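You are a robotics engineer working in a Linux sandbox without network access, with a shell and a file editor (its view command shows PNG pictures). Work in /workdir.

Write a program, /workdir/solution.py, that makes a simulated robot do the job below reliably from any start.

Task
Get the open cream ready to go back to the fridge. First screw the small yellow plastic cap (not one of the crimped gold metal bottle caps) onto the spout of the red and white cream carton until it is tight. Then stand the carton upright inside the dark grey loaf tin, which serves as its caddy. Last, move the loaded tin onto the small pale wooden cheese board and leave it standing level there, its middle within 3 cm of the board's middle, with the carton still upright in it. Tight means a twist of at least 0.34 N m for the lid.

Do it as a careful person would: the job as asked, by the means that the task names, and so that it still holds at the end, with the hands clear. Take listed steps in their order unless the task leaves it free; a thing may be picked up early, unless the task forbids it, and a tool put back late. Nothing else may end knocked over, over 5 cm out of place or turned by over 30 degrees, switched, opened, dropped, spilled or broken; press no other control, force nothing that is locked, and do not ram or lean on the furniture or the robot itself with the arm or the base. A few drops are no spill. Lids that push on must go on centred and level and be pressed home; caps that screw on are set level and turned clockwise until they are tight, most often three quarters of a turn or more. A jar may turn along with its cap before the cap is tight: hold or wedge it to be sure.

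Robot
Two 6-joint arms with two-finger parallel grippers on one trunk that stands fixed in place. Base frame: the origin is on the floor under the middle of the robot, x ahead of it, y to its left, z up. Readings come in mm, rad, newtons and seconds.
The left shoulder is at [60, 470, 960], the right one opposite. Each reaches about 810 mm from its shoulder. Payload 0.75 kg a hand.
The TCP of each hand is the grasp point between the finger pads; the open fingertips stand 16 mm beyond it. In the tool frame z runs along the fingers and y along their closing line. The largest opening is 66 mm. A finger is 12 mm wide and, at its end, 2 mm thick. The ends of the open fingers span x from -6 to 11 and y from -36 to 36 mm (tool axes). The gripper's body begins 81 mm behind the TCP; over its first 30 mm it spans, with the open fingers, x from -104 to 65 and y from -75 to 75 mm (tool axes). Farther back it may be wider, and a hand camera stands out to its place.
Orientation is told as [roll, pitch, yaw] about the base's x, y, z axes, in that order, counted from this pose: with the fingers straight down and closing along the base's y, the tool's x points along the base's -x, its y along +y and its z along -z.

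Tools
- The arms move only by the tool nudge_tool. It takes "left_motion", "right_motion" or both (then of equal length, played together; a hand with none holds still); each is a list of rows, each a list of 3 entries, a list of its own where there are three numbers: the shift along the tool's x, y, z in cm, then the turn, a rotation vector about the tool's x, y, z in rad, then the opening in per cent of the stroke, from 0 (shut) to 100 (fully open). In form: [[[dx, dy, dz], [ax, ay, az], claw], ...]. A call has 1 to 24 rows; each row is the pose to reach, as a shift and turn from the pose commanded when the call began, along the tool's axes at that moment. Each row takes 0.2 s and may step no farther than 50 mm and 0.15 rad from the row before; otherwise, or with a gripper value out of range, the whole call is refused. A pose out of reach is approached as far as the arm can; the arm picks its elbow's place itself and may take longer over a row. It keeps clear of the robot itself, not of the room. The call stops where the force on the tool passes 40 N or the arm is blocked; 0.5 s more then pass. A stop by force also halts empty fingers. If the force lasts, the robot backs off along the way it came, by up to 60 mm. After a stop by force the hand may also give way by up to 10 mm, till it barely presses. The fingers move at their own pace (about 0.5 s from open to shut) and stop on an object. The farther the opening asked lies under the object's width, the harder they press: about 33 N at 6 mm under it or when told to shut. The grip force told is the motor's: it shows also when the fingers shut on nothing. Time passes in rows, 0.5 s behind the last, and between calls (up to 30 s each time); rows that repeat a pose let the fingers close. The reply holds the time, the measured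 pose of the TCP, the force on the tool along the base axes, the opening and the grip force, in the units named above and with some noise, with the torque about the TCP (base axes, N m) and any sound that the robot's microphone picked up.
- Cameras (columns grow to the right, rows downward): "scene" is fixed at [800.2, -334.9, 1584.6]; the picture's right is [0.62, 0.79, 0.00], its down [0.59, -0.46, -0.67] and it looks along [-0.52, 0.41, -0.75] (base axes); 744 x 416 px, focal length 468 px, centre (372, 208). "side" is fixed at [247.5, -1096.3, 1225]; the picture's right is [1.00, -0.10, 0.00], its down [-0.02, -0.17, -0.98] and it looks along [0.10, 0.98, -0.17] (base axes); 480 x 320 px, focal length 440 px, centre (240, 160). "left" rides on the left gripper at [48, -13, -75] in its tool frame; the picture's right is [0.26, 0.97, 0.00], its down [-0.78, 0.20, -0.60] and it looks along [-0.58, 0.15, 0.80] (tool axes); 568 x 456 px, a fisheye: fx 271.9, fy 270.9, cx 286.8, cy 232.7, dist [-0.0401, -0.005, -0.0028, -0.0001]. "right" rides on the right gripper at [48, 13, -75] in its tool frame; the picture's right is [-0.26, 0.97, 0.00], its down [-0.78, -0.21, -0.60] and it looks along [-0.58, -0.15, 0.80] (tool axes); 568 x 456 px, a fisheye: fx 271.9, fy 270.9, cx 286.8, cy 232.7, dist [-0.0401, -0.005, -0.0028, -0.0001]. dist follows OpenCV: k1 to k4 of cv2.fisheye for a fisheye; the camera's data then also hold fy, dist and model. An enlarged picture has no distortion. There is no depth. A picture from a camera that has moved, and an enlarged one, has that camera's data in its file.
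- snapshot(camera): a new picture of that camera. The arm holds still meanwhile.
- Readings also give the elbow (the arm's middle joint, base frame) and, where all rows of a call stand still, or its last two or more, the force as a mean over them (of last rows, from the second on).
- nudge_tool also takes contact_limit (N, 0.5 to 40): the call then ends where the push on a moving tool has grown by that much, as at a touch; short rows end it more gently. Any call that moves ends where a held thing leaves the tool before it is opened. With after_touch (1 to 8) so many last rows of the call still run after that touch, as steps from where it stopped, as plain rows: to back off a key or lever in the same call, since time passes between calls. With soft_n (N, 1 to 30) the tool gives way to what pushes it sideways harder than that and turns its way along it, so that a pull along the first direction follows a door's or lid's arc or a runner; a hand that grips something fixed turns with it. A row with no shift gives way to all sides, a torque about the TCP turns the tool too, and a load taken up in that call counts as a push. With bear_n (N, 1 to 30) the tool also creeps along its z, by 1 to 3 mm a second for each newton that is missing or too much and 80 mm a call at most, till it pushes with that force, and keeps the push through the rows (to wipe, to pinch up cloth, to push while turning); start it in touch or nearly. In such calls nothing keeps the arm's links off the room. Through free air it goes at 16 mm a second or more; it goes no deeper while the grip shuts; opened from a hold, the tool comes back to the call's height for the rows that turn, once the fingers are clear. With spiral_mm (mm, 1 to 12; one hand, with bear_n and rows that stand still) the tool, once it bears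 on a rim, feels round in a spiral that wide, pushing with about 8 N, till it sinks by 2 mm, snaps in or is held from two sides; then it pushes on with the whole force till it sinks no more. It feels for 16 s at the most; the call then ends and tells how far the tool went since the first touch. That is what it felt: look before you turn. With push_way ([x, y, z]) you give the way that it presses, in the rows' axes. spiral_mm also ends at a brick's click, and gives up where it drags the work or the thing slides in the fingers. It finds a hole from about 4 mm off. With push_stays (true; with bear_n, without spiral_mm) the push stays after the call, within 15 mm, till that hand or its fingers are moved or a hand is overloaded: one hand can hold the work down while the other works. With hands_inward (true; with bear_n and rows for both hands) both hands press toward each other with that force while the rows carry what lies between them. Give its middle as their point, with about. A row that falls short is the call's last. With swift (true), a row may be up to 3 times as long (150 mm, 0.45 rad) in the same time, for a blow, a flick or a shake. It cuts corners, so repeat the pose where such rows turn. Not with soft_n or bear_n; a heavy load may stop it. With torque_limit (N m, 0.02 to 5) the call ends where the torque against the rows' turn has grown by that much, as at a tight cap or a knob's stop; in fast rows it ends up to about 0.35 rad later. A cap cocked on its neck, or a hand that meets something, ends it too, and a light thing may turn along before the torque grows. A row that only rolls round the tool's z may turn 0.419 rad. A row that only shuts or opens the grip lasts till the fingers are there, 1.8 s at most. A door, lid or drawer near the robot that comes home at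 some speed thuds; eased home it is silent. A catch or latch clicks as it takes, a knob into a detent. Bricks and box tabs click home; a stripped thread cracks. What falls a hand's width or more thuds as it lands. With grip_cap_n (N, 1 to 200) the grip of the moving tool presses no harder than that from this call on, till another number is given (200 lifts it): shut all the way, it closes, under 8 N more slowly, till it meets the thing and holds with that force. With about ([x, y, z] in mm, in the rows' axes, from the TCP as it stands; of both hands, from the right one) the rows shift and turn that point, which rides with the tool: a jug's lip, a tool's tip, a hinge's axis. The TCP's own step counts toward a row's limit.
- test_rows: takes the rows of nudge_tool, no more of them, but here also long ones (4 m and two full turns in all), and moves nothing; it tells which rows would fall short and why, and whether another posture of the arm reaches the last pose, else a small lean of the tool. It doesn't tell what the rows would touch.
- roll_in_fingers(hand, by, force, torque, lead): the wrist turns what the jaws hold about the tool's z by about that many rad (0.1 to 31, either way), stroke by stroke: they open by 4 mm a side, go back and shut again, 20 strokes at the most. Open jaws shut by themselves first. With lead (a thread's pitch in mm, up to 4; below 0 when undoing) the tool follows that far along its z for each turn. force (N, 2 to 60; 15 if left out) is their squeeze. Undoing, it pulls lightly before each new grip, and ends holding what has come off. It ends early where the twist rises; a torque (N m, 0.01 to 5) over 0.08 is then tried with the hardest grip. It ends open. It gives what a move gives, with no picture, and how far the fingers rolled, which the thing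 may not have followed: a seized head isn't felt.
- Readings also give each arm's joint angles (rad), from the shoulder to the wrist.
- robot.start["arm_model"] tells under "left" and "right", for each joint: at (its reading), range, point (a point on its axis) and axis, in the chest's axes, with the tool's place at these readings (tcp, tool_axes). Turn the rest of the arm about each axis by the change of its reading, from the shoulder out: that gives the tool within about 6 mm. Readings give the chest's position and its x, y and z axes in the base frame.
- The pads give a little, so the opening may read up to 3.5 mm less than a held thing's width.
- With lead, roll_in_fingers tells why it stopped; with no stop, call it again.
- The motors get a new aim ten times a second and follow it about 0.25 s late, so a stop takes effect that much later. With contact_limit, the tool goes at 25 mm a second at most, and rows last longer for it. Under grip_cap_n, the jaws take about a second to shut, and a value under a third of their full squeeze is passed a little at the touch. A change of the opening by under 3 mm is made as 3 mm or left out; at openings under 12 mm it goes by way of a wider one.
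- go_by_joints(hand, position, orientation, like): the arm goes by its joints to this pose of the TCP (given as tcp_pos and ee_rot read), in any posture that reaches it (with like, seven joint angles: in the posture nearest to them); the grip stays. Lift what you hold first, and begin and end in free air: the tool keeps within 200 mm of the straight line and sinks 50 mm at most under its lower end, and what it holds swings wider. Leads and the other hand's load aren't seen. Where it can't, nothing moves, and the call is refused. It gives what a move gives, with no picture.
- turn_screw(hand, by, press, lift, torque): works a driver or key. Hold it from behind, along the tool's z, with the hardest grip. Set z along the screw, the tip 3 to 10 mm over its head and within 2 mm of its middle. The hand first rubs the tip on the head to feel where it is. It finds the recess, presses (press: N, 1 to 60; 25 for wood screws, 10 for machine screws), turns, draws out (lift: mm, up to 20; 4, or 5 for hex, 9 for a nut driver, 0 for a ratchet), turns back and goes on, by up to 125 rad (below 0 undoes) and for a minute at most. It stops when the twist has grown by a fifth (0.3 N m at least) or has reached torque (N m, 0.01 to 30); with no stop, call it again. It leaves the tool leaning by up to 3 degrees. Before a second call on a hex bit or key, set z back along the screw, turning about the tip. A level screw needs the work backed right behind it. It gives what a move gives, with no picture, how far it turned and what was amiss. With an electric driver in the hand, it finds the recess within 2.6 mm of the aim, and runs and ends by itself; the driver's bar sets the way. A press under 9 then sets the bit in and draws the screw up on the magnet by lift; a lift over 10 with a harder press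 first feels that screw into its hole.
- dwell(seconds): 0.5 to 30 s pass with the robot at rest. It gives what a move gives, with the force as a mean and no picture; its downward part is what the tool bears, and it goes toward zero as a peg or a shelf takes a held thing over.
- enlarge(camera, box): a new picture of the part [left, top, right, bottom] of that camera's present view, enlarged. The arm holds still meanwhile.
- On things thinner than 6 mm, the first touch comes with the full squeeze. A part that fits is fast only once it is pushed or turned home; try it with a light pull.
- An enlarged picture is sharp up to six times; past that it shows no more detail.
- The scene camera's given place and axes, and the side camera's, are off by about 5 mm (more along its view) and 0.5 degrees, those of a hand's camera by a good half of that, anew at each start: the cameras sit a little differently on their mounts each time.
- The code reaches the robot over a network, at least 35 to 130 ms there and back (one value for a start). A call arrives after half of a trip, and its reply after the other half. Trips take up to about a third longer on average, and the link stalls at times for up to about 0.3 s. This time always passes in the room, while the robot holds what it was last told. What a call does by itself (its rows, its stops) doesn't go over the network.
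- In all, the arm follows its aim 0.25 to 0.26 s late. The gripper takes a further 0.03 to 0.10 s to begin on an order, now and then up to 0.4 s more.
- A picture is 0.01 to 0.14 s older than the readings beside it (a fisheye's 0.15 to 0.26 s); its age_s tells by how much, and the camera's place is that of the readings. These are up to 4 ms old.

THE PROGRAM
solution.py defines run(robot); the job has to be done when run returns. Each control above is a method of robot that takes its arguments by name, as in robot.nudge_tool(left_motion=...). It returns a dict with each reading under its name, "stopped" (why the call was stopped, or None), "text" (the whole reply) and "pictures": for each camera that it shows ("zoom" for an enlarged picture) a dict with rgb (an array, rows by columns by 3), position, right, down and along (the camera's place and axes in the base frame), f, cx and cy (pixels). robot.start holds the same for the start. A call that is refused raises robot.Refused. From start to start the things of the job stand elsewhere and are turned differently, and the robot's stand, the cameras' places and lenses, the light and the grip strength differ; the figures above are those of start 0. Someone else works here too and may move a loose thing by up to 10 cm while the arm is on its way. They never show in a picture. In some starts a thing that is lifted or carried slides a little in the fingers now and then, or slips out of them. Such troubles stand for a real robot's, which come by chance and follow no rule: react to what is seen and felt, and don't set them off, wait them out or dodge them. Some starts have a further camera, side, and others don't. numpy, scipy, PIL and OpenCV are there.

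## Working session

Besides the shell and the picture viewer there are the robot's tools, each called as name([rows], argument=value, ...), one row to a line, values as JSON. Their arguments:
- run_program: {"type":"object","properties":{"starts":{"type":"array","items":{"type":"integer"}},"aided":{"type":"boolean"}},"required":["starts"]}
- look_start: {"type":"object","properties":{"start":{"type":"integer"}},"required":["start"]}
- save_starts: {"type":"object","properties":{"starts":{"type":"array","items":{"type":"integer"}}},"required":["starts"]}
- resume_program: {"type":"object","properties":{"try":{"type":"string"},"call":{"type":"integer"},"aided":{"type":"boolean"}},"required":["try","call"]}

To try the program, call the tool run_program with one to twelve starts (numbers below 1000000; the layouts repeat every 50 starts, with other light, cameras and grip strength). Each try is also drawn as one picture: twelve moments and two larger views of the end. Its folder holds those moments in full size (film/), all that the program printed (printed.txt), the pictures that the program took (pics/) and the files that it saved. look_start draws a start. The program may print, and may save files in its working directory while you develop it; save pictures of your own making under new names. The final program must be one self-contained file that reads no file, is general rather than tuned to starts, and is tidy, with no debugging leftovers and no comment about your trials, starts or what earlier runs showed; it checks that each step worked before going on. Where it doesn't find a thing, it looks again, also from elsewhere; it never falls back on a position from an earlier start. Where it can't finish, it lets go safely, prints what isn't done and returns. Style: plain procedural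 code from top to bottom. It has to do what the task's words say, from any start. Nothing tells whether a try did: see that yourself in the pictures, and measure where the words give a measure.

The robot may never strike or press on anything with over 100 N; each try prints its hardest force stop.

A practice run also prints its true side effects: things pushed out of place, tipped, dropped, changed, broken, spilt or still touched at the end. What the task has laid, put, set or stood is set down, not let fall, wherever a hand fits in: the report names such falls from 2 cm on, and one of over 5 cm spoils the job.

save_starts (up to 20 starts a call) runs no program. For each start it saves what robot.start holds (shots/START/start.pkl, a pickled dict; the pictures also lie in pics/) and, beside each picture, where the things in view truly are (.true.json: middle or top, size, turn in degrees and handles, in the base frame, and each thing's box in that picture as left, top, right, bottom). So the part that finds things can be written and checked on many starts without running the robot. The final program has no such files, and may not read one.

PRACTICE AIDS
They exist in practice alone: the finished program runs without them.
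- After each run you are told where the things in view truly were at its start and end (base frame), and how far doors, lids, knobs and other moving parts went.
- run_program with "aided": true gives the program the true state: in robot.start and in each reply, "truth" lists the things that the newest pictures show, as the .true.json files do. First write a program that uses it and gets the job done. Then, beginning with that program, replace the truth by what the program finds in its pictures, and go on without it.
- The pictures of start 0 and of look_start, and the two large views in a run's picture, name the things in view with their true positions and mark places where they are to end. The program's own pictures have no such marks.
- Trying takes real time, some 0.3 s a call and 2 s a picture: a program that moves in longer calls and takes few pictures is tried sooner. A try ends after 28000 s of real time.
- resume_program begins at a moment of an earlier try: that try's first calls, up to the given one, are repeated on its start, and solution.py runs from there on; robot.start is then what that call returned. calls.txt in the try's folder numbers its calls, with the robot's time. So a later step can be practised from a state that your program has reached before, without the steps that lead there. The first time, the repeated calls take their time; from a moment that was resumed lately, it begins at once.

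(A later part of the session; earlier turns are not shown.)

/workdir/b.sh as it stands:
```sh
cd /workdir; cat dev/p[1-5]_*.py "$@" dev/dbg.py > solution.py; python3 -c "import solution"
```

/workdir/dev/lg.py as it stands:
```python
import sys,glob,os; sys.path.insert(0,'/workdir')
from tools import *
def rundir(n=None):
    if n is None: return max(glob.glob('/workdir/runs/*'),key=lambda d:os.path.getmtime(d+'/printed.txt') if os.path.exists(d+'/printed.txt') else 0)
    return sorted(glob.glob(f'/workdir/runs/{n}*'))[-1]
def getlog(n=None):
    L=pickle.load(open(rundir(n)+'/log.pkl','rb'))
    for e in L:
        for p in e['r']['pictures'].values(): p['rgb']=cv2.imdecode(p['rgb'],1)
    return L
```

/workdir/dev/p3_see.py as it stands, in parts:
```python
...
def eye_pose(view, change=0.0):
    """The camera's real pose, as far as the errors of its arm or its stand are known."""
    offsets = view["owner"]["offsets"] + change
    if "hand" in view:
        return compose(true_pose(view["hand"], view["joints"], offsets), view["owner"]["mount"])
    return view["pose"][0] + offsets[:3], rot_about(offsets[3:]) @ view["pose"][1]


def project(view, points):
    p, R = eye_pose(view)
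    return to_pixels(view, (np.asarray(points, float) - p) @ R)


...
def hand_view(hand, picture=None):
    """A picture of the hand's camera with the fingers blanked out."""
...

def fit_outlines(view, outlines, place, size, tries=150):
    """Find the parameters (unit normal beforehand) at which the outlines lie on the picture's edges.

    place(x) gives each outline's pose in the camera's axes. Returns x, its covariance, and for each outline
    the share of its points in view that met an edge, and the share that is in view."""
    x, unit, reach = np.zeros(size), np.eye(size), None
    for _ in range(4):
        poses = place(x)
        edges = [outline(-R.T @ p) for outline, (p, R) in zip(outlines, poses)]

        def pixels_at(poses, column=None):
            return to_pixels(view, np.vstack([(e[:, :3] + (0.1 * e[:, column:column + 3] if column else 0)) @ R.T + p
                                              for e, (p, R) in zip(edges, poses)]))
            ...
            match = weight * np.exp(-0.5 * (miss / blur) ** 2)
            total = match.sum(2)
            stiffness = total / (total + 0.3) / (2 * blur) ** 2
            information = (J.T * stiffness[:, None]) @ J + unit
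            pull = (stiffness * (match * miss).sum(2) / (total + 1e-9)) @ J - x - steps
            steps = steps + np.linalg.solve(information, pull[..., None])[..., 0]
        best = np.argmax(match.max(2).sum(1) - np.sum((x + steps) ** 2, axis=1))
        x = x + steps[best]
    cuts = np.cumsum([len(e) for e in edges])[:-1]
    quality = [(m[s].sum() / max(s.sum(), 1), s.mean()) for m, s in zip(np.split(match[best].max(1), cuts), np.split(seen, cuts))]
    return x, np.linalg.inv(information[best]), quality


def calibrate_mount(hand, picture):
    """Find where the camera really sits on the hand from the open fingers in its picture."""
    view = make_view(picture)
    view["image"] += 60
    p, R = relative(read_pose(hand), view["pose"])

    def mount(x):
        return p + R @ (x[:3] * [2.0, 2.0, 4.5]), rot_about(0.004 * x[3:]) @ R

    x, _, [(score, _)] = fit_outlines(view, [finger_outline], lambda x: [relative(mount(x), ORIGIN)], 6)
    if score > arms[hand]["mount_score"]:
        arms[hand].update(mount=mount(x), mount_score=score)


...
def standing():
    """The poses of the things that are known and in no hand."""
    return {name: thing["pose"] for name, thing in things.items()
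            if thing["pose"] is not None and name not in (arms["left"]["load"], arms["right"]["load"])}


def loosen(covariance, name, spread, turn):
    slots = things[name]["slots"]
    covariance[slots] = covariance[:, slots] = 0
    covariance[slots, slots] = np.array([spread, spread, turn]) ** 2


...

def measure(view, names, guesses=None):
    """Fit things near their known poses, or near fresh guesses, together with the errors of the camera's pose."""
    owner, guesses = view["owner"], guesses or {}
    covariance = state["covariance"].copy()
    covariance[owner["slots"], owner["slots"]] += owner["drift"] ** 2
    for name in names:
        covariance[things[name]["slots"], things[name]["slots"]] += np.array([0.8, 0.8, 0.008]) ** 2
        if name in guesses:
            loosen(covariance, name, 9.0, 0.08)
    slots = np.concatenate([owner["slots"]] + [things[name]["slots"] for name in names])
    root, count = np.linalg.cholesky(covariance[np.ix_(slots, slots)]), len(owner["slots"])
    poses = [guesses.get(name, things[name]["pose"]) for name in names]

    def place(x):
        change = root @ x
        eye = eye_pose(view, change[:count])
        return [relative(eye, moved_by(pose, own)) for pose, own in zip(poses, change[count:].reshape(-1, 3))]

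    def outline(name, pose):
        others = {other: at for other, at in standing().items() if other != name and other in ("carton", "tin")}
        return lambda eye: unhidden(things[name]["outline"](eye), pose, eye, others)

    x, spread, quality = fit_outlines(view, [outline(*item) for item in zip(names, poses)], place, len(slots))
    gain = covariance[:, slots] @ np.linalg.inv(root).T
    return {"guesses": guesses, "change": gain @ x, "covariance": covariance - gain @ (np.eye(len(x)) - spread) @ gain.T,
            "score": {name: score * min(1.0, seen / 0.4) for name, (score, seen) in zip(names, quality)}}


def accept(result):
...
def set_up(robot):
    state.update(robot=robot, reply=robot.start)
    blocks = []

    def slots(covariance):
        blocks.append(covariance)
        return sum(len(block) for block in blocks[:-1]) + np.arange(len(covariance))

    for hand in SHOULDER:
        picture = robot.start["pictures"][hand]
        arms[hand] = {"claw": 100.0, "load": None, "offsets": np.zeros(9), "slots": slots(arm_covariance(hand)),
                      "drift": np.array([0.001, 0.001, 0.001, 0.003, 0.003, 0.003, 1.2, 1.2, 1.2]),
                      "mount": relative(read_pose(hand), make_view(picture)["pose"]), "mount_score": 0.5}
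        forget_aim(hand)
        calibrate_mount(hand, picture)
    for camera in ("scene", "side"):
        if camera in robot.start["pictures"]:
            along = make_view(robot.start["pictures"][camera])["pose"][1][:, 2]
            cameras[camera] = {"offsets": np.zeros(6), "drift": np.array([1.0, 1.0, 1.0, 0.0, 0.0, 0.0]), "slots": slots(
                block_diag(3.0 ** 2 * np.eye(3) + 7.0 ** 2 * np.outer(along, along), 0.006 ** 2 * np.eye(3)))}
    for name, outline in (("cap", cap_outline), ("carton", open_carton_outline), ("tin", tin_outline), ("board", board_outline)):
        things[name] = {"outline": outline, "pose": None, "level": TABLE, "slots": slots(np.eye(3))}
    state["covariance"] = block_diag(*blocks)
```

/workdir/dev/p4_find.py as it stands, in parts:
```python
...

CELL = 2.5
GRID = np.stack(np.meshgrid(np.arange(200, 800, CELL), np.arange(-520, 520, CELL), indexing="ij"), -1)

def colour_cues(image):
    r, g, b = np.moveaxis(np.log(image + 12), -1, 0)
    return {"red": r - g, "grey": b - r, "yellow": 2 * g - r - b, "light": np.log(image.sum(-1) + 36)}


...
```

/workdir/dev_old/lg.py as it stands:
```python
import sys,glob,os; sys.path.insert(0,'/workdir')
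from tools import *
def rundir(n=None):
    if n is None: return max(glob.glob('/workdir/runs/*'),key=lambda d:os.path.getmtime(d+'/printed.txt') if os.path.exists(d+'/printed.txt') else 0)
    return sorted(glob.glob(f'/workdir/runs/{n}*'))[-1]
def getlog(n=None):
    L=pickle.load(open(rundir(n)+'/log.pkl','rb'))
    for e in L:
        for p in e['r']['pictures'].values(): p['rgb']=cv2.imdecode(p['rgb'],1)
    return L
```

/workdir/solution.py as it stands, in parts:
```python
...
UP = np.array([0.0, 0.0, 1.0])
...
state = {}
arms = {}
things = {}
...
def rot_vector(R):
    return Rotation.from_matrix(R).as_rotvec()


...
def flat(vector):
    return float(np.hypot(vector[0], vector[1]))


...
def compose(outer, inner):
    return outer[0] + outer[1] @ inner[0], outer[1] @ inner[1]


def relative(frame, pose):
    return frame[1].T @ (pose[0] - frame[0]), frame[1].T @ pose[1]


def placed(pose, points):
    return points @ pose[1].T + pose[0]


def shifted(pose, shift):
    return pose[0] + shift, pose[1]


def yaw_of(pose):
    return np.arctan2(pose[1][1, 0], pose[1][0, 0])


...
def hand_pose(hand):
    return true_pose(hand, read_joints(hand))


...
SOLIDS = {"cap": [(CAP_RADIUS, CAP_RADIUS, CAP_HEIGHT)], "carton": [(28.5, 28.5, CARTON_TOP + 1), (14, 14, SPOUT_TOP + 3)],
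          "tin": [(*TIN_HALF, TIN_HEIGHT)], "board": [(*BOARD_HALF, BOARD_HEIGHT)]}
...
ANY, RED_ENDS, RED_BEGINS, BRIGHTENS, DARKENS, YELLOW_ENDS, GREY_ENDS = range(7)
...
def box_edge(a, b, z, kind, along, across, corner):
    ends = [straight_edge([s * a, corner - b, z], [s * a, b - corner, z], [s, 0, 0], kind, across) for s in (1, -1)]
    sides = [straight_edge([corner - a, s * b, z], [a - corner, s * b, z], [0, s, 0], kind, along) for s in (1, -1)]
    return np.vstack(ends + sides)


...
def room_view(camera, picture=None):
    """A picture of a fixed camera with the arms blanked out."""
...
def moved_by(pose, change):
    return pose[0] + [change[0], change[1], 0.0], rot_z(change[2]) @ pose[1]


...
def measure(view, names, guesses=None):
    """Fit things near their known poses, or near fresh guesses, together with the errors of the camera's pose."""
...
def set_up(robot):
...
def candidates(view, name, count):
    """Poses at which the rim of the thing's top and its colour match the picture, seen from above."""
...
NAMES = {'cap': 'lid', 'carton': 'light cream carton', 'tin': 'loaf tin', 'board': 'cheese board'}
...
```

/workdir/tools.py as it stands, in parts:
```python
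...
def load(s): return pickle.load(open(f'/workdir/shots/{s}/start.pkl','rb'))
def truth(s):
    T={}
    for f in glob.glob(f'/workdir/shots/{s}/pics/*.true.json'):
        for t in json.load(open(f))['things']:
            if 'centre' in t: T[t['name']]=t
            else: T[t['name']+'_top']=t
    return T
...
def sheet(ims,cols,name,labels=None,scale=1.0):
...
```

```bash
cd /workdir && cat > dev/t7.py <<'EOF'
import sys; sys.path.insert(0,'dev')
from ov import *
from solution import *
for s in range(20):
    class R: start=load(s)
    set_up(R); T=truth(s); line=f"{s:2d}"
    for cam in ('scene','side'):
      v=room_view(cam,R.start['pictures'][cam]); line+=' || '
      for n in ('tin','board','carton','cap'):
        c=candidates(v,n,1); t=T.get(NAMES[n])
        for sc,pose in c:
            r=measure(v,[n],{n:pose}); p=moved_by(pose,r['change'][things[n]['slots']])
            if t: line+=f" {np.round(pose[0][:2]-t['centre'][:2]).astype(int)}>{np.round(p[0][:2]-t['centre'][:2]).astype(int)}" if cam=='scene' else f" {sc:.2f}/{r['score'][n]:.2f} {flat(p[0][:2]-t['centre'][:2]):.0f}"
    print(line)
EOF
python3 dev/t7.py
```

```text
 0 ||  [14 -8]>[12 -6] [12 -9]>[11 -7] [12 -6]>[ 7 -2] [ 32 -16]>[ 32 -11] ||  0.89/0.73 4 0.73/0.62 3 0.33/0.31 72 0.50/0.58 243
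 1 ||  [-5 22]>[-9 19] [-2 10]>[-1  9] [-4 10]>[-4  9] [ 214 -165]>[ 211 -168] ||  0.53/0.56 27 0.73/0.53 7 0.66/0.59 6 0.81/0.91 10
 2 ||  [2 6]>[2 3] [2 6]>[2 4] [-1  2]>[0 3] [-110 -157]>[-109 -158] ||  0.74/0.63 12 0.77/0.66 4 0.61/0.42 1 0.81/0.82 16
 3 ||  [4 8]>[2 2] [2 6]>[2 5] [0 3]>[2 0] [5 8]>[4 5] ||  0.42/0.34 181 0.49/0.27 85 0.69/0.59 8 0.71/0.87 10
 4 ||  [15  0]>[15  1] [15  4]>[15  3] [14  6]>[15 10] [18 -1]>[17  3] ||  0.84/0.58 20 0.79/0.59 10 0.47/0.53 9 0.59/0.58 231
 5 ||  [-3 10]>[-5  1] [-6  8]>[-6  6] [-4  3]>[-4  2] [-6  5]>[-6  4] ||  0.93/0.77 9 0.89/0.64 15 0.51/0.53 12 0.79/0.66 18
 6 ||  [-2 -2]>[-1 -2] [ 0 -2]>[-1 -1] [-1  0]>[-3  4] [-2 -4]>[-2 -1] ||  0.62/0.41 295 0.60/0.51 18 0.50/0.44 6 0.83/0.85 28
 7 ||  [ -2 -16]>[-1 -7] [  2 -20]>[ 0 -7] [ -5 -12]>[ -3 -10] [ 2 -4]>[ 2 -8] ||  0.54/0.63 49 0.69/0.57 18 0.37/0.49 19 0.67/0.74 28
 8 ||  [4 7]>[4 7] [3 5]>[4 6] [ 5 10]>[ 4 12] [6 8]>[5 9] ||  0.95/0.65 7 0.77/0.76 1 0.76/0.51 5 0.56/0.35 349
 9 ||  [-4  6]>[1 6] [0 7]>[-1  8] [-4 10]>[-5 11] [0 7]>[-4  8] ||  0.89/0.76 6 0.80/0.71 8 0.67/0.53 2 0.73/0.70 6
10 ||  [ 6 -8]>[10 -8] [ 12 -12]>[ 5 -7] [ 10 -18]>[ 10 -12] [ 235 -270]>[ 237 -272] ||  0.77/0.71 17 0.78/0.55 15 0.34/0.24 21 0.55/0.52 226
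11 ||  [ 4 -4]>[ 4 -1] [ 5 -2]>[ 4 -1] [2 2]>[2 3] [ 8 -7]>[ 6 -4] ||  0.74/0.62 5 0.84/0.60 5 0.49/0.42 11 0.78/0.82 7
12 ||  [13 -7]>[12 -6] [ 15 -10]>[14 -4] [ 10 -12]>[  9 -11] [12 -2]>[12 -5] ||  0.63/0.74 5 0.64/0.65 13 0.71/0.60 3 0.83/0.78 9
13 ||  [16 22]>[12 19] [14 12]>[15 13] [12 16]>[14 11] [ 282 -112]>[ 284 -114] ||  0.63/0.51 303 0.57/0.52 12 0.42/0.45 13 0.78/0.85 32
14 ||  [ -5 -18]>[  3 -17] [ -5 -16]>[ -1 -17] [ -8 -16]>[ -6 -16] [  2 -19]>[ -1 -18] ||  0.86/0.65 2 0.79/0.78 3 0.58/0.43 8 0.80/0.72 11
15 ||  [ 5 -6]>[ 9 -4] [ 5 -1]>[ 7 -3] [3 2]>[3 1] [10 -8]>[ 8 -5] ||  0.67/0.68 9 0.57/0.49 21 0.59/0.52 8 0.53/0.43 401
16 ||  [-12   6]>[-13   4] [-12  10]>[-13   6] [-14  16]>[-14  16] [-15   7]>[-16  11] ||  0.79/0.71 1 0.82/0.67 12 0.45/0.48 8 0.75/0.75 20
17 ||  [11 13]>[11 10] [12  7]>[12  8] [12  6]>[13  5] ||  0.37/0.34 197 0.36/0.30 136 0.53/0.57 15
18 ||  [-4  8]>[-12  16] [-2  1]>[-4  3] [-3  2]>[-2  1] [-5  6]>[-3  3] ||  0.58/0.62 23 0.58/0.60 6 0.51/0.38 15 0.81/0.73 23
19 ||  [ -1 -10]>[ 3 -2] [-28 320]>[-29 315] [-2 -8]>[ -1 -10] [ 4 -2]>[ 2 -4] ||  0.54/0.30 251 0.48/0.35 350 0.54/0.54 17 0.61/0.78 4
```

```bash
cd /workdir && python3 - <<'EOF'
p='dev/p3_see.py'; s=open(p).read()
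s=s.replace("block_diag(3.0 ** 2 * np.eye(3) + 7.0 ** 2 * np.outer(along, along), 0.006 ** 2 * np.eye(3))","block_diag(5.0 ** 2 * np.eye(3) + 9.0 ** 2 * np.outer(along, along), 0.009 ** 2 * np.eye(3))")
a=s.index('def loosen'); b=s.index('def measure')
s=s[:a]+'''def tie(covariance, name, owner, link, spread, turn):
    """From now on a thing's errors are those that it takes from an arm or camera by this link, and some of its own."""
    slots = things[name]["slots"]
    covariance[slots] = link @ covariance[owner["slots"]]
    covariance[:, slots] = covariance[:, owner["slots"]] @ link.T
    covariance[slots, slots] += np.array([spread, spread, turn]) ** 2


def link_of(pose_for, size):
    """How a pose's place and turn on the table follow the errors of an arm or camera."""
    p, R = pose_for(np.zeros(size))
    poses = [pose_for(1e-4 * e) for e in np.eye(size)]
    return np.array([[q[0] - p[0], q[1] - p[1], yaw_of((q, S @ R.T))] for q, S in poses]).T / 1e-4


def sight_link(view, name, pose):
    top = shifted(pose, SOLIDS[name][0][2] * UP)
    seen = relative(eye_pose(view), top)

    def pose_for(change):
        eye = eye_pose(view, change)
        p, R = compose(eye, seen)
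        return eye[0] + (p - eye[0]) * (top[0][2] - eye[0][2]) / (p[2] - eye[0][2]), R

    return link_of(pose_for, len(view["owner"]["slots"]))


'''+s[b:]
s=s.replace("            loosen(covariance, name, 9.0, 0.08)","            tie(covariance, name, owner, sight_link(view, name, guesses[name]), 7.0, 0.07)")
open(p,'w').write(s)
EOF
cat >> dev/p4_find.py <<'EOF'


def colour_of(view, name, pose):
    """Median colour cues of the thing's top, and of its surroundings at the same height."""
    a, b, top = SOLIDS[name][0]
    cues = []
    for size in ({"cap": 0.5, "carton": 0.8, "tin": 0.6, "board": 0.7}[name], {"cap": 2.2, "carton": 1.5}.get(name, 1.25)):
        pixels = project(view, placed(pose, box_edge(size * a, size * b, top, ANY, 12, 12, 0)[:, :3])).astype(np.float32)
        colours = cv2.remap(view["image"], pixels[None], None, cv2.INTER_LINEAR, borderValue=(np.nan,) * 3)[0]
        colours = colours[np.isfinite(colours[:, 0])]
        cues.append(colour_cues(np.median(colours, axis=0) if len(colours) > 8 else np.full(3, np.nan)))
    return cues
EOF
sh b.sh
cat > dev/t8.py <<'EOF'
import sys; sys.path.insert(0,'dev')
from ov import *
from solution import *
rows={n:[] for n in NAMES}
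def test(v,T,tag):
    for n in NAMES:
        t=T.get(NAMES[n])
        for sc,pose in candidates(v,n,3):
            r=measure(v,[n],{n:pose}); p=moved_by(pose,r['change'][things[n]['slots']])
            e=flat(p[0][:2]-t['centre'][:2]) if t else 999
            owner=v['owner']; keep=owner['offsets']; owner['offsets']=keep+r['change'][owner['slots']]
            i,o=colour_of(v,n,p); owner['offsets']=keep
            rows[n].append((tag,e,sc,r['score'][n],*[float(i[k]) for k in i],*[float(o[k]) for k in o]))
for s in range(20):
    class R: start=load(s)
    set_up(R); T=truth(s)
    if s==17: T['lid']={'centre':[420,198,865]}
    for cam in ('scene','side'): test(room_view(cam,R.start['pictures'][cam]),T,f'{s}{cam}')
    for h in arms: test(hand_view(h,R.start['pictures'][h]),T,f'{s}{h}')
for s in (12,0,5):
    L=getlog(f'017_start{s}'); T=truth(s)
    class R: start=L[0]['r']
    set_up(R)
    for e in L[1:]:
        if e['name']!='snapshot': state['reply']=e['r']; continue
        h=e['kw']['camera']; test(hand_view(h,e['r']['pictures'][h]),T,f"{s}{h}{e['n']}")
pickle.dump(rows,open('v/cand.pkl','wb'))
EOF
time python3 dev/t8.py
cat > dev/t9.py <<'EOF'
import pickle,numpy as np,cv2,sys
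sys.path.insert(0,'.'); from tools import *
rows=pickle.load(open('v/cand.pkl','rb')); ims=[]
def plot(x,y,good,xr,yr,t):
    im=np.full((300,400,3),255,np.uint8)
    for k in np.arange(np.ceil(xr[0]*10),xr[1]*10): u=int((k/10-xr[0])/(xr[1]-xr[0])*400); im[:,u:u+1]=150 if k%5==0 else 230
    for k in np.arange(np.ceil(yr[0]*10),yr[1]*10): u=int(299-(k/10-yr[0])/(yr[1]-yr[0])*299); im[u:u+1]=150 if k%5==0 else 230
    for a,b,g in zip(x,y,good):
        if np.isfinite(a+b): cv2.circle(im,(int((a-xr[0])/(xr[1]-xr[0])*400),int(299-(b-yr[0])/(yr[1]-yr[0])*299)),2,(0,150,0) if g else (255,0,0),-1)
    cv2.putText(im,t+f' x{xr} y{yr}',(2,12),0,.42,(0,0,0),1); im[:,-2:]=0; im[-2:]=0; ims.append(im)
for n,r in rows.items():
    A=np.array([x[1:] for x in r]); g=A[:,0]<35
    plot(A[:,1],A[:,2],g,(0,1),(0,1),n+' match/score')
    k=A[:,2]>0.33; A=A[k]; g=g[k]
    plot(A[:,3],A[:,5],g,(-.3,1.5),(-1.2,1.2),'red/yellow')
    plot(A[:,4],A[:,4]-A[:,8],g,(-2,.3),(-1,1),'grey/dgrey')
    plot(A[:,5]-A[:,9],A[:,6]-A[:,10],g,(-1,1),(-1,1),'dyellow/dlight')
sheet(ims,4,'a.png')
EOF
python3 dev/t9.py
```

```text
real	3m4.278s
user	3m2.962s
sys	0m2.089s
```

View /workdir/v/a.png

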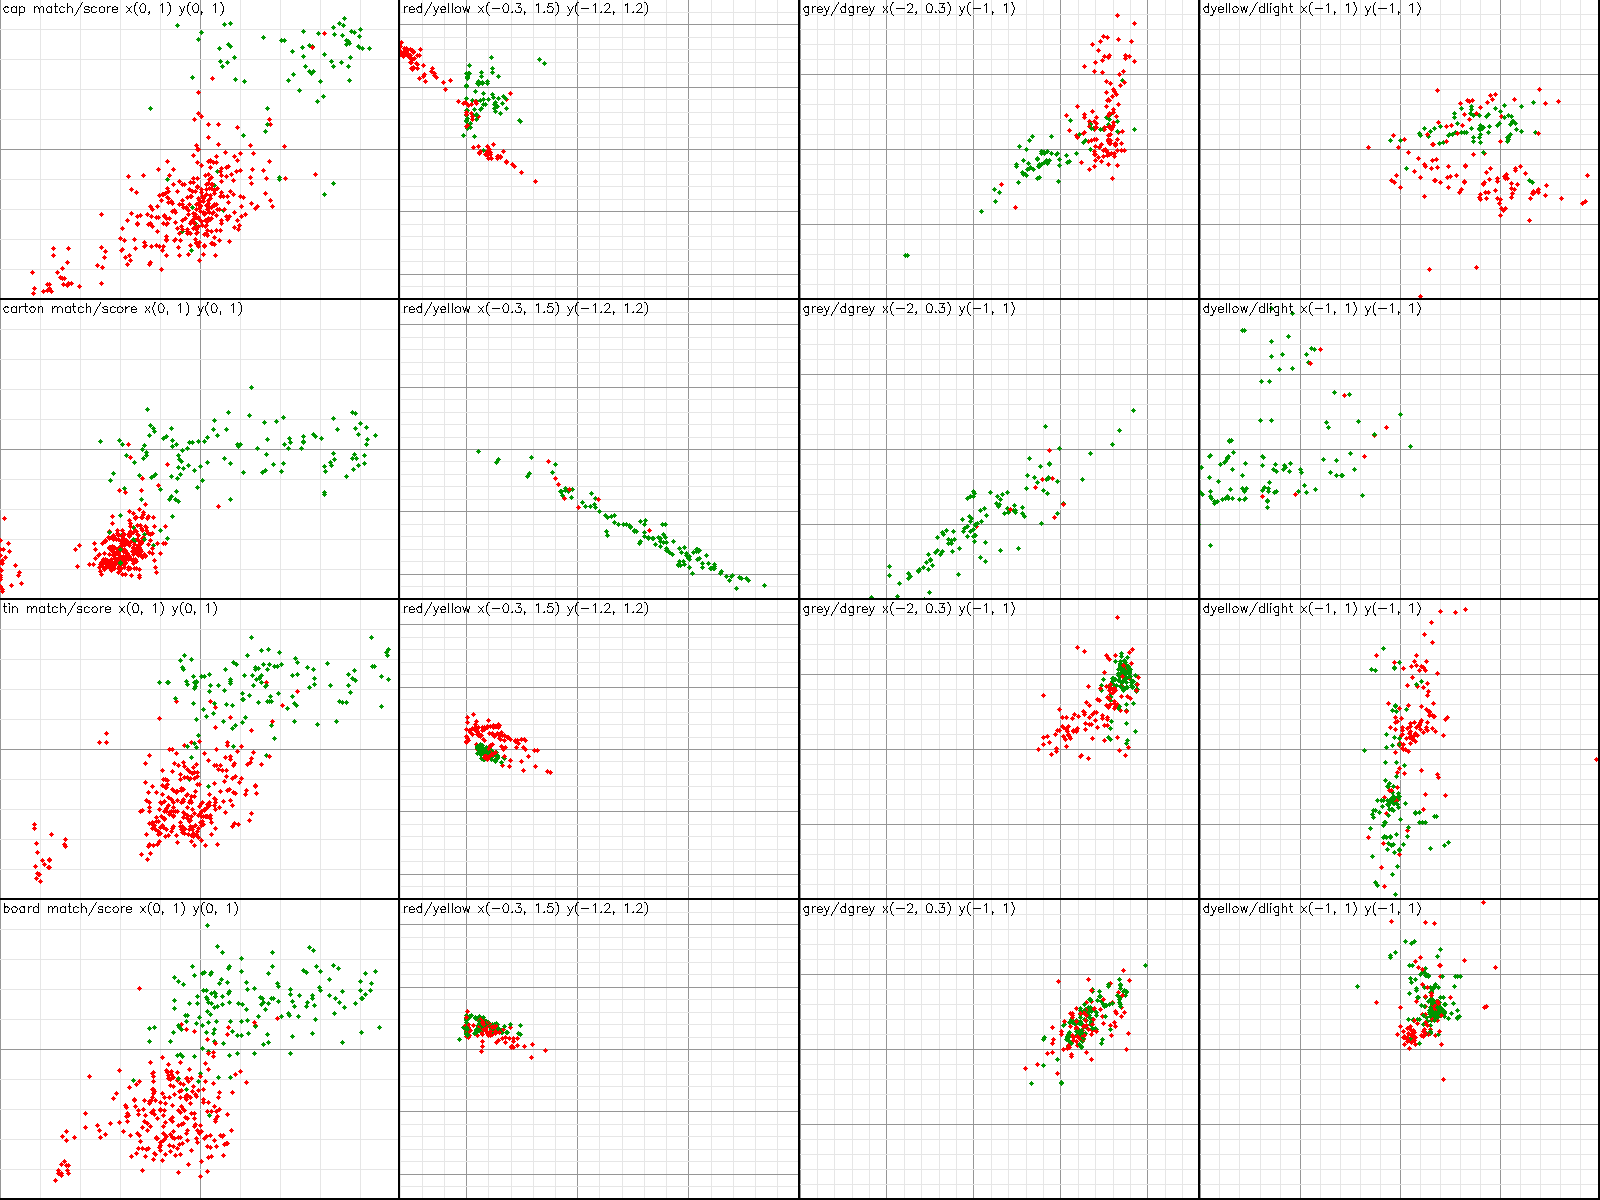

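```bash
cd /workdir && python3 - <<'EOF'
import pickle,numpy as np
rows=pickle.load(open('v/cand.pkl','rb'))
for n,th in (('cap',.58),('carton',.36),('tin',.54),('board',.52)):
    print(n)
    for r in rows[n]:
        if r[1]>35 and r[3]>th: print('  ',r[0],int(r[1]),np.round(r[2:4],2),np.round(r[4:7],2),np.round(np.array(r[4:8])-r[8:12],2))
EOF
```

```text
cap
   0side 248 [0.5  0.61] [-0.32 -0.17  0.82] [-0.12  0.07  0.16 -0.08]
   0side 276 [0.5  0.69] [-0.32 -0.17  0.81] [-0.03 -0.01  0.07 -0.15]
   0left 268 [0.68 0.58] [-0.24 -0.24  0.72] [-0.34 -0.01  0.69 -0.28]
   3side 314 [0.67 0.6 ] [-0.25 -0.3   0.8 ] [-0.38  0.13  0.63 -0.16]
   4side 291 [0.52 0.58] [-0.25 -0.15  0.64] [-0.27  0.04  0.51 -0.4 ]
   4side 295 [0.5  0.62] [-0.25 -0.15  0.65] [-0.2  -0.    0.4  -0.34]
   19side 306 [0.55 0.58] [-0.14 -0.3   0.58] [-0.36  0.15  0.58 -0.13]
   19side 304 [0.49 0.6 ] [-0.1  -0.33  0.54] [-0.37  0.15  0.58 -0.14]
   5left27 43 [0.53 0.74] [-0.   -0.18  0.19] [-0.01  0.03 -0.01  0.01]
   5left29 37 [0.78 0.84] [-0.   -0.28  0.28] [-0.09  0.01  0.16  0.03]
   5left35 37 [0.81 0.89] [-0.  -0.3  0.3] [-0.13  0.02  0.23  0.05]
carton
   1side 70 [0.36 0.4 ] [ 0.41 -0.55 -0.28] [ 0.13 -0.19 -0.07  0.15]
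   7side 40 [0.33 0.47] [ 0.46 -0.61 -0.32] [ 0.24 -0.2  -0.28  0.36]
   13side 47 [0.42 0.45] [ 0.44 -0.48 -0.4 ] [ 0.38 -0.37 -0.4   0.67]
   13side 69 [0.4  0.38] [ 0.5  -0.54 -0.47] [ 0.45 -0.45 -0.45  0.58]
   17side 57 [0.3  0.36] [ 0.4  -0.56 -0.23] [ 0.09 -0.01 -0.18 -0.05]
   19side 43 [0.32 0.52] [ 0.59 -0.79 -0.4 ] [ 0.46 -0.4  -0.52 -0.3 ]
   0right15 76 [0.35 0.36] [ 0.82 -0.99 -0.65] [ 0.6  -0.51 -0.69 -0.31]
tin
   0side 38 [0.74 0.69] [ 0.05 -0.09 -0.  ] [-0.3   0.58  0.02 -0.16]
   1scene 46 [0.68 0.59] [ 0.07 -0.12 -0.02] [-0.23  0.54 -0.08 -0.63]
   1side 45 [0.53 0.66] [ 0.12 -0.19 -0.05] [-0.26  0.41  0.11 -0.14]
   1side 45 [0.44 0.66] [ 0.12 -0.19 -0.05] [-0.29  0.39  0.19 -0.16]
   3left 452 [0.27 0.55] [nan nan nan] [nan nan nan nan]
   7side 46 [0.54 0.57] [ 0.1 -0.2  0. ] [-0.22  0.4   0.04 -0.54]
   10side 36 [0.67 0.73] [ 0.13 -0.21 -0.06] [-0.17  0.37 -0.02 -0.34]
   13scene 47 [0.71 0.65] [ 0.1  -0.19 -0.02] [-0.28  0.63 -0.07 -0.43]
   18scene 103 [0.63 0.56] [ 0.28 -0.49 -0.06] [-0.04  0.15 -0.08 -0.92]
   18side 87 [0.58 0.61] [ 0.08 -0.1  -0.06] [-0.22  0.34  0.1   0.18]
   18side 99 [0.54 0.64] [ 0.09 -0.12 -0.07] [-0.23  0.35  0.1   0.13]
   0left25 122 [0.4 0.6] [ 0.12 -0.42  0.18] [-0.2   0.24  0.17  0.22]
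board
   4side 49 [0.64 0.58] [ 0.06 -0.3   0.19] [-0.15  0.12  0.18  0.28]
   7side 85 [0.69 0.61] [ 0.09 -0.38  0.19] [-0.16  0.12  0.19  0.28]
   7side 62 [0.64 0.59] [ 0.09 -0.38  0.19] [-0.16  0.16  0.17  0.29]
   12side 35 [0.54 0.52] [ 0.1  -0.41  0.21] [-0.21  0.27  0.16  0.38]
   13side 63 [0.57 0.57] [ 0.13 -0.43  0.18] [-0.21  0.23  0.2   0.56]
   13side 67 [0.52 0.53] [ 0.13 -0.43  0.18] [-0.22  0.24  0.2   0.49]
   13side 58 [0.47 0.57] [ 0.13 -0.43  0.18] [-0.21  0.22  0.2   0.56]
   14right 184 [0.49 0.56] [ 0.07 -0.12 -0.02] [-0.04 -0.    0.08  0.59]
   15side 38 [0.57 0.55] [ 0.14 -0.45  0.18] [-0.07  0.03  0.11  0.54]
   12right11 40 [0.45 0.58] [ 0.1  -0.4   0.21] [-0.08  0.02  0.14  0.41]
   12left39 54 [0.35 0.7 ] [ 0.09 -0.39  0.21] [-0.22  0.24  0.19  0.32]
```

```bash
cd /workdir && python3 - <<'EOF'
p='dev/p3_see.py'; s=open(p).read()
old=s[s.index("    cuts = np.cumsum"):s.index("def calibrate_mount")]
s=s.replace(old,'''    cuts = np.cumsum([len(e) for e in edges])[:-1]
    scores = [agreement(*part) for part in zip(edges, np.split(match[best].max(1), cuts), np.split(seen, cuts))]
    return x, np.linalg.inv(information[best]), scores


''')
s=s.replace('''def fit_outlines(''','''def agreement(edge, match, seen):
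    """How well an outline met edges, lengthwise or crosswise, whichever is worse; less if little of it is in view."""
    weights = seen * (1 - edge[:, 3:5].T ** 2)
    overall = match[seen].sum() / max(seen.sum(), 1)
    return float(np.min((weights @ match + 3 * overall) / (weights.sum(1) + 3)) * min(1.0, seen.mean() / 0.4))


def fit_outlines(''')
s=s.replace('''Returns x, its covariance, and for each outline
    the share of its points in view that met an edge, and the share that is in view."""''','''Returns x, its covariance and each outline's score."""''')
s=s.replace("x, _, [(score, _)] = fit_outlines","x, _, [score] = fit_outlines")
s=s.replace("x, spread, quality = fit_outlines","x, spread, scores = fit_outlines")
s=s.replace('''"score": {name: score * min(1.0, seen / 0.4) for name, (score, seen) in zip(names, quality)}}''','''"score": dict(zip(names, scores))}''')
open(p,'w').write(s)
p='dev/p4_find.py'; s=open(p).read()
s=s[:s.index('def colour_of')]+'''def colour_of(view, name, pose, size):
    """Median colour cues on a ring about the middle of the thing's top; size 1 is its rim."""
    a, b, top = SOLIDS[name][0]
    pixels = project(view, placed(pose, box_edge(size * a, size * b, top, ANY, 12, 12, 0)[:, :3])).astype(np.float32)
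    colours = cv2.remap(view["image"], pixels[None], None, cv2.INTER_LINEAR, borderValue=(np.nan,) * 3)[0]
    colours = colours[np.isfinite(colours[:, 0])]
    return colour_cues(np.median(colours, axis=0) if len(colours) > 4 else np.full(3, np.nan))


def has_its_colour(view, name, pose):
    inside = colour_of(view, name, pose, 0.8 if name == "carton" else 0.55)
    if name == "cap":
        return inside["red"] > -0.07 and inside["yellow"] > 0.1
    if name == "carton":
        return inside["red"] > 0.2
    if name == "tin":
        return inside["grey"] > -0.5 and inside["yellow"] < 0.1
    return inside["yellow"] > 0.08


def search(view, name):
    """Look all over a picture for a thing; tell whether it was found."""
    best, found = 0.0, None
    for match, pose in candidates(view, name, 4):
        if match > 0.25 and has_its_colour(view, name, pose):
            result = measure(view, [name], {name: pose})
            if result["score"][name] > FOUND[name] and match + 2 * result["score"][name] > best:
                best, found = match + 2 * result["score"][name], result
    if found:
        accept(found)
    return found is not None


def see(view, wanted, also=()):
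    """Measure things in a picture where they are expected, and search it for the wanted ones that are not there."""
    names = [name for name in (*wanted, *also) if name in standing()]
    while names:
        result = measure(view, names)
        good = [name for name in names if result["score"][name] > STILL_THERE[name]]
        if good == names:
            accept(result)
            break
        names = good
    return [name for name in wanted if name in names or search(view, name)]
'''
s=s.replace("CELL = 2.5\n",'''FOUND = {"cap": 0.55, "carton": 0.35, "tin": 0.5, "board": 0.48}
STILL_THERE = {"cap": 0.5, "carton": 0.3, "tin": 0.45, "board": 0.42}
CELL = 2.5
''')
open(p,'w').write(s)
EOF
sh b.sh
cat > dev/t8.py <<'EOF'
import sys; sys.path.insert(0,'dev')
from ov import *
from solution import *
_m=S.measure
def m(v,names,g=None):
    r=_m(v,names,g); 
    if not g: print('     try',' '.join(f"{n} {x:.2f}" for n,x in r['score'].items()))
    return r
for s in (12,0,5):
    L=getlog(f'017_start{s}'); T=truth(s)
    class R: start=L[0]['r']
    set_up(R)
    def rep(tag,seen): print(s,tag,seen,*[f"{n}{np.round(t['pose'][0][:2]-T[NAMES[n]]['centre'][:2]).astype(int)}" for n,t in things.items() if t['pose']], *[np.round(np.degrees(a['offsets'][:6]),1) for h,a in arms.items() if h in tag])
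    rep('scene',see(room_view('scene',R.start['pictures']['scene']),['tin','board','carton','cap']))
    rep('side',see(room_view('side',R.start['pictures']['side']),[],['tin','board','carton','cap']))
    for e in L[1:]:
        if e['name']!='snapshot': state['reply']=e['r']; continue
        h=e['kw']['camera']; v=hand_view(h,e['r']['pictures'][h]); p0=hand_pose(h)
        r=measure(v,list(standing())); sc=' '.join(f'{x:.2f}' for x in r['score'].values())
        see(v,[n for n in things if things[n]['pose'] is None],list(standing())); d=relative(p0,hand_pose(h))
        rep(f"{h} {e['n']} {sc} jump {np.linalg.norm(d[0]):.1f} {np.degrees(np.linalg.norm(rot_vector(d[1]))):.1f}",'')
EOF
time python3 dev/t8.py
```

```text
12 scene ['tin', 'board', 'carton', 'cap'] cap[ 4 -2] carton[ 5 -3] tin[ 6 -2] board[6 0]
12 side [] cap[1 0] carton[ 1 -2] tin[0 0] board[1 2]
12 right 3 0.00 0.02 0.67 0.71 jump 4.9 2.1  cap[ 1 -3] carton[ 1 -4] tin[ 1 -2] board[ 0 -2] [ 0.5 -0.3 -0.1 -1.4 -1.4  0.6]
12 right 5 0.00 0.44 0.40 0.69 jump 2.6 0.4  cap[ 0 -2] carton[ 0 -1] tin[ 0 -2] board[-1 -2] [ 0.8 -0.3  0.2 -1.3 -1.6  0.5]
12 right 7 0.00 0.17 0.69 0.72 jump 2.4 0.3  cap[ 0 -2] carton[-1 -1] tin[ 0 -3] board[-2 -3] [ 0.8 -0.5  0.3 -1.5 -1.3  0.8]
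12 right 9 0.47 0.38 0.72 0.68 jump 1.6 0.1  cap[ 0 -2] carton[0 0] tin[-1 -2] board[-1 -2] [ 0.9 -0.2 -0.  -1.4 -1.4  0.8]
12 right 11 0.00 0.55 0.71 0.52 jump 4.7 0.8  cap[0 0] carton[0 1] tin[ 0 -2] board[-2 -1] [ 1.2  0.3 -0.1 -1.5 -2.   1.4]
12 right 13 0.82 0.40 0.40 0.23 jump 1.8 0.3  cap[0 1] carton[ 1 -1] tin[ 0 -3] board[-1 -2] [ 1.1  0.2  0.1 -1.6 -2.   1.1]
12 right 15 0.00 0.05 0.62 0.62 jump 1.5 0.2  cap[0 1] carton[ 1 -1] tin[ 1 -3] board[-1 -2] [ 1.   0.3  0.1 -1.4 -2.1  1.1]
12 right 17 0.49 0.38 0.70 0.70 jump 2.9 0.3  cap[0 1] carton[1 0] tin[ 1 -2] board[ 0 -2] [ 1.   0.6 -0.1 -1.7 -2.   1.1]
12 right 19 0.00 0.41 0.68 0.75 jump 2.1 0.2  cap[0 1] carton[1 0] tin[ 1 -2] board[ 0 -2] [ 1.   0.8 -0.3 -1.6 -1.9  1.1]
12 right 21 0.00 0.00 0.68 0.51 jump 0.6 0.0  cap[0 1] carton[1 0] tin[ 1 -2] board[ 0 -2] [ 1.   0.8 -0.4 -1.6 -1.9  1.1]
12 left 23 0.59 0.52 0.67 0.65 jump 2.6 2.9  cap[0 1] carton[1 0] tin[-1  0] board[-1  0] [ 0.1  0.2 -0.1  0.8  0.9 -2.3]
12 left 25 0.00 0.69 0.54 0.88 jump 2.0 0.1  cap[0 1] carton[ 1 -1] tin[-1  0] board[-1  1] [-0.1  0.2  0.   1.   0.8 -2.4]
12 left 27 0.62 0.52 0.56 0.72 jump 1.0 0.3  cap[0 1] carton[ 0 -1] tin[-1  0] board[-1  1] [-0.2  0.3  0.2  1.2  0.8 -2.6]
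12 left 29 0.79 0.54 0.68 0.84 jump 1.5 0.2  cap[-1  1] carton[ 0 -1] tin[ 0 -1] board[-1  1] [-0.3  0.5 -0.1  1.2  0.6 -2.6]
12 left 31 0.00 0.49 0.60 0.80 jump 1.5 0.3  cap[0 1] carton[ 1 -1] tin[-1 -1] board[-1  0] [-0.2  0.7 -0.   1.   0.5 -2.6]
12 left 33 0.00 0.46 0.00 0.83 jump 0.9 0.1  cap[0 1] carton[ 2 -1] tin[-1 -1] board[-1  1] [-0.3  0.7 -0.   1.   0.4 -2.6]
12 left 35 0.83 0.54 0.62 0.85 jump 1.2 0.1  cap[0 1] carton[ 1 -1] tin[ 0 -1] board[-1  0] [-0.3  0.8 -0.2  1.2  0.4 -2.6]
12 left 37 0.00 0.53 0.61 0.81 jump 1.0 0.2  cap[0 1] carton[ 1 -2] tin[ 0 -1] board[0 1] [-0.3  0.8 -0.1  1.2  0.5 -2.7]
12 left 39 0.78 0.01 0.00 0.89 jump 1.8 0.2  cap[0 1] carton[ 1 -2] tin[ 0 -1] board[0 0] [-0.3  0.9 -0.2  1.1  0.4 -2.7]
0 scene ['tin', 'board', 'carton'] carton[10 -2] tin[10 -4] board[10 -4]
0 side [] carton[ 8 -1] tin[ 7 -2] board[ 8 -2]
0 right 3 0.40 0.60 0.55 jump 5.3 3.6  carton[ 4 -2] tin[ 4 -2] board[ 4 -2] [-1.  -0.3 -0.2  3.  -0.6  0.9]
0 right 5 0.28 0.69 0.64 jump 1.1 0.1  cap[5 1] carton[ 4 -2] tin[ 4 -1] board[ 4 -2] [-0.9 -0.2 -0.1  3.  -0.7  1. ]
0 right 7 0.00 0.05 0.73 0.68 jump 1.6 0.1  cap[5 1] carton[ 4 -2] tin[ 4 -2] board[ 3 -2] [-0.9 -0.4  0.1  3.  -0.7  1. ]
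0 right 9 0.89 0.29 0.69 0.65 jump 1.7 0.1  cap[5 1] carton[ 4 -2] tin[ 4 -1] board[ 4 -2] [-0.9 -0.  -0.3  2.9 -0.7  1. ]
0 right 11 0.00 0.46 0.52 0.58 jump 5.0 1.2  cap[6 3] carton[ 5 -1] tin[5 0] board[5 0] [-0.7  0.4  0.2  2.9 -1.7  1.3]
0 right 13 0.81 0.49 0.48 0.18 jump 1.0 0.3  cap[6 2] carton[6 0] tin[5 0] board[5 0] [-0.8  0.4  0.2  2.7 -1.6  1.1]
0 right 15 0.00 0.41 0.61 0.58 jump 1.1 0.2  cap[6 2] carton[6 0] tin[5 0] board[5 0] [-0.8  0.4  0.1  2.8 -1.8  1.2]
0 right 17 0.88 0.31 0.71 0.59 jump 1.7 0.2  cap[6 3] carton[6 0] tin[6 0] board[ 5 -1] [-0.8  0.6 -0.   2.6 -1.8  1.1]
0 right 19 0.71 0.39 0.77 0.70 jump 1.0 0.3  cap[7 3] carton[6 0] tin[5 1] board[5 0] [-0.8  0.7 -0.2  2.9 -1.7  1.2]
0 right 21 0.00 0.00 0.30 0.61 jump 1.2 0.2  cap[6 2] carton[6 0] tin[5 0] board[ 5 -1] [-0.8  0.7 -0.1  3.  -1.7  1. ]
0 left 23 0.46 0.47 0.59 0.60 jump 5.1 1.8  cap[3 4] carton[4 2] tin[3 1] board[3 2] [ 0.2 -0.1  0.   0.2 -1.3 -0.9]
0 left 25 0.00 0.38 0.42 0.60 jump 1.9 0.4  cap[4 4] carton[5 2] tin[3 1] board[3 2] [ 0.1 -0.1  0.2  0.4 -1.1 -1. ]
0 left 27 0.83 0.41 0.56 0.65 jump 1.2 0.2  cap[4 3] carton[5 1] tin[3 2] board[3 3] [ 0.2 -0.1  0.2  0.4 -1.  -0.8]
0 left 29 0.71 0.44 0.55 0.67 jump 1.2 0.2  cap[4 3] carton[5 1] tin[3 1] board[3 2] [ 0.2  0.2 -0.   0.3 -1.  -0.8]
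0 left 31 0.00 0.37 0.34 0.75 jump 3.6 1.1  cap[3 3] carton[5 1] tin[3 1] board[3 2] [ 0.   0.2  0.7  0.2 -1.8 -1.1]
0 left 33 0.00 0.37 0.42 0.72 jump 1.6 0.2  cap[3 3] carton[5 1] tin[3 1] board[3 3] [-0.   0.2  0.7  0.2 -1.9 -1.2]
0 left 35 0.67 0.48 0.54 0.66 jump 1.3 0.3  cap[3 3] carton[5 1] tin[4 0] board[3 2] [-0.1  0.4  0.6  0.3 -1.8 -1.3]
0 left 37 0.00 0.45 0.58 0.65 jump 1.9 0.2  cap[3 3] carton[6 1] tin[3 0] board[3 2] [-0.   0.6  0.3  0.4 -1.9 -1.1]
0 left 39 0.75 0.44 0.00 0.68 jump 0.7 0.2  cap[4 3] carton[6 1] tin[3 0] board[3 2] [-0.   0.7  0.3  0.4 -1.8 -1. ]
5 scene ['tin', 'board', 'carton', 'cap'] cap[-8 -6] carton[-8 -6] tin[-8 -6] board[-7 -6]
5 side [] cap[-8 -5] carton[-8 -5] tin[-6 -5] board[-6 -6]
5 right 3 0.00 0.04 0.56 0.57 jump 5.4 0.8  cap[-5 -4] carton[-5 -5] tin[-4 -4] board[-4 -5] [ 0.  -0.3 -0.1  0.5  0.7  0.5]
5 right 5 0.65 0.44 0.24 0.69 jump 1.8 0.5  cap[-4 -2] carton[-4 -2] tin[-3 -4] board[-4 -3] [-0.2 -0.4  0.   0.8  0.2 -0. ]
5 right 7 0.00 0.46 0.75 0.58 jump 1.3 0.3  cap[-5 -3] carton[-3 -2] tin[-3 -4] board[-4 -3] [-0.4 -0.5  0.   1.   0.4 -0.4]
5 right 9 0.83 0.39 0.66 0.63 jump 0.9 0.3  cap[-4 -1] carton[-3 -1] tin[-3 -4] board[-4 -3] [-0.3 -0.4 -0.1  1.2  0.2 -0.3]
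5 right 11 0.00 0.29 0.15 0.40 jump 0.0 0.0  cap[-4 -1] carton[-3 -1] tin[-3 -4] board[-4 -3] [-0.3 -0.4 -0.1  1.2  0.2 -0.3]
5 right 13 0.67 0.44 0.06 0.03 jump 4.1 1.0  cap[-3  0] carton[-3  0] tin[-3 -3] board[-3 -2] [-0.1 -0.2  0.4  1.1 -0.6 -0. ]
5 right 15 0.00 0.00 0.26 0.56 jump 1.8 0.2  cap[-3  0] carton[-3 -1] tin[-3 -3] board[-4 -3] [-0.1 -0.3  0.6  1.2 -0.8 -0.1]
5 right 17 0.84 0.41 0.70 0.66 jump 1.4 0.1  cap[-3  0] carton[-3  0] tin[-3 -3] board[-4 -3] [-0.1 -0.2  0.6  1.2 -0.8 -0.1]
5 right 19 0.74 0.45 0.21 0.68 jump 2.0 0.2  cap[-3  0] carton[-3  1] tin[-3 -3] board[-3 -2] [-0.1  0.1  0.2  1.2 -0.6 -0.1]
5 right 21 0.00 0.00 0.70 0.66 jump 2.7 0.1  cap[-3  1] carton[-3  1] tin[-2 -2] board[-2 -2] [-0.2  0.4 -0.   1.1 -0.6 -0.2]
5 left 23 0.31 0.42 0.81 0.39 jump 9.0 8.8  cap[-3  0] carton[-3  0] tin[-3 -3] board[-3 -3] [-1.   0.3 -0.2  6.2  3.1 -4.9]
5 left 25 0.77 0.00 0.61 0.59 jump 3.7 1.2  cap[-5 -1] carton[-5 -1] tin[-4 -3] board[-4 -1] [-1.5  0.4 -0.1  5.5  3.6 -5.7]
5 left 27 0.66 0.39 0.67 0.53 jump 0.8 0.1  cap[-4 -1] carton[-6 -2] tin[-4 -2] board[-4  0] [-1.4  0.3  0.   5.4  3.5 -5.6]
5 left 29 0.79 0.42 0.45 0.63 jump 1.2 0.1  cap[-5 -1] carton[-6 -2] tin[-4 -1] board[-4 -1] [-1.4  0.1  0.3  5.4  3.5 -5.6]
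5 left 31 0.00 0.42 0.55 0.56 jump 2.4 0.6  cap[-5 -1] carton[-5 -2] tin[-4 -2] board[-5  0] [-1.3  0.1  0.6  5.   3.2 -5.7]
5 left 33 0.82 0.42 0.00 0.56 jump 1.1 0.2  cap[-6 -2] carton[-5 -2] tin[-4 -2] board[-5  1] [-1.4  0.1  0.7  4.9  3.1 -5.8]
5 left 35 0.84 0.45 0.47 0.61 jump 0.6 0.1  cap[-6 -2] carton[-6 -2] tin[-4 -1] board[-5  0] [-1.4  0.3  0.5  4.9  3.1 -5.7]
5 left 37 0.63 0.49 0.68 0.63 jump 1.7 0.2  cap[-5 -2] carton[-5 -2] tin[-4 -2] board[-5  0] [-1.3  0.2  0.5  5.1  3.1 -5.9]
5 left 39 0.44 0.00 0.00 0.62 jump 0.4 0.1  cap[-5 -2] carton[-5 -2] tin[-4 -2] board[-5  0] [-1.3  0.2  0.6  5.1  3.1 -5.8]
real	0m21.331s
user	0m37.504s
sys	0m0.148s
```

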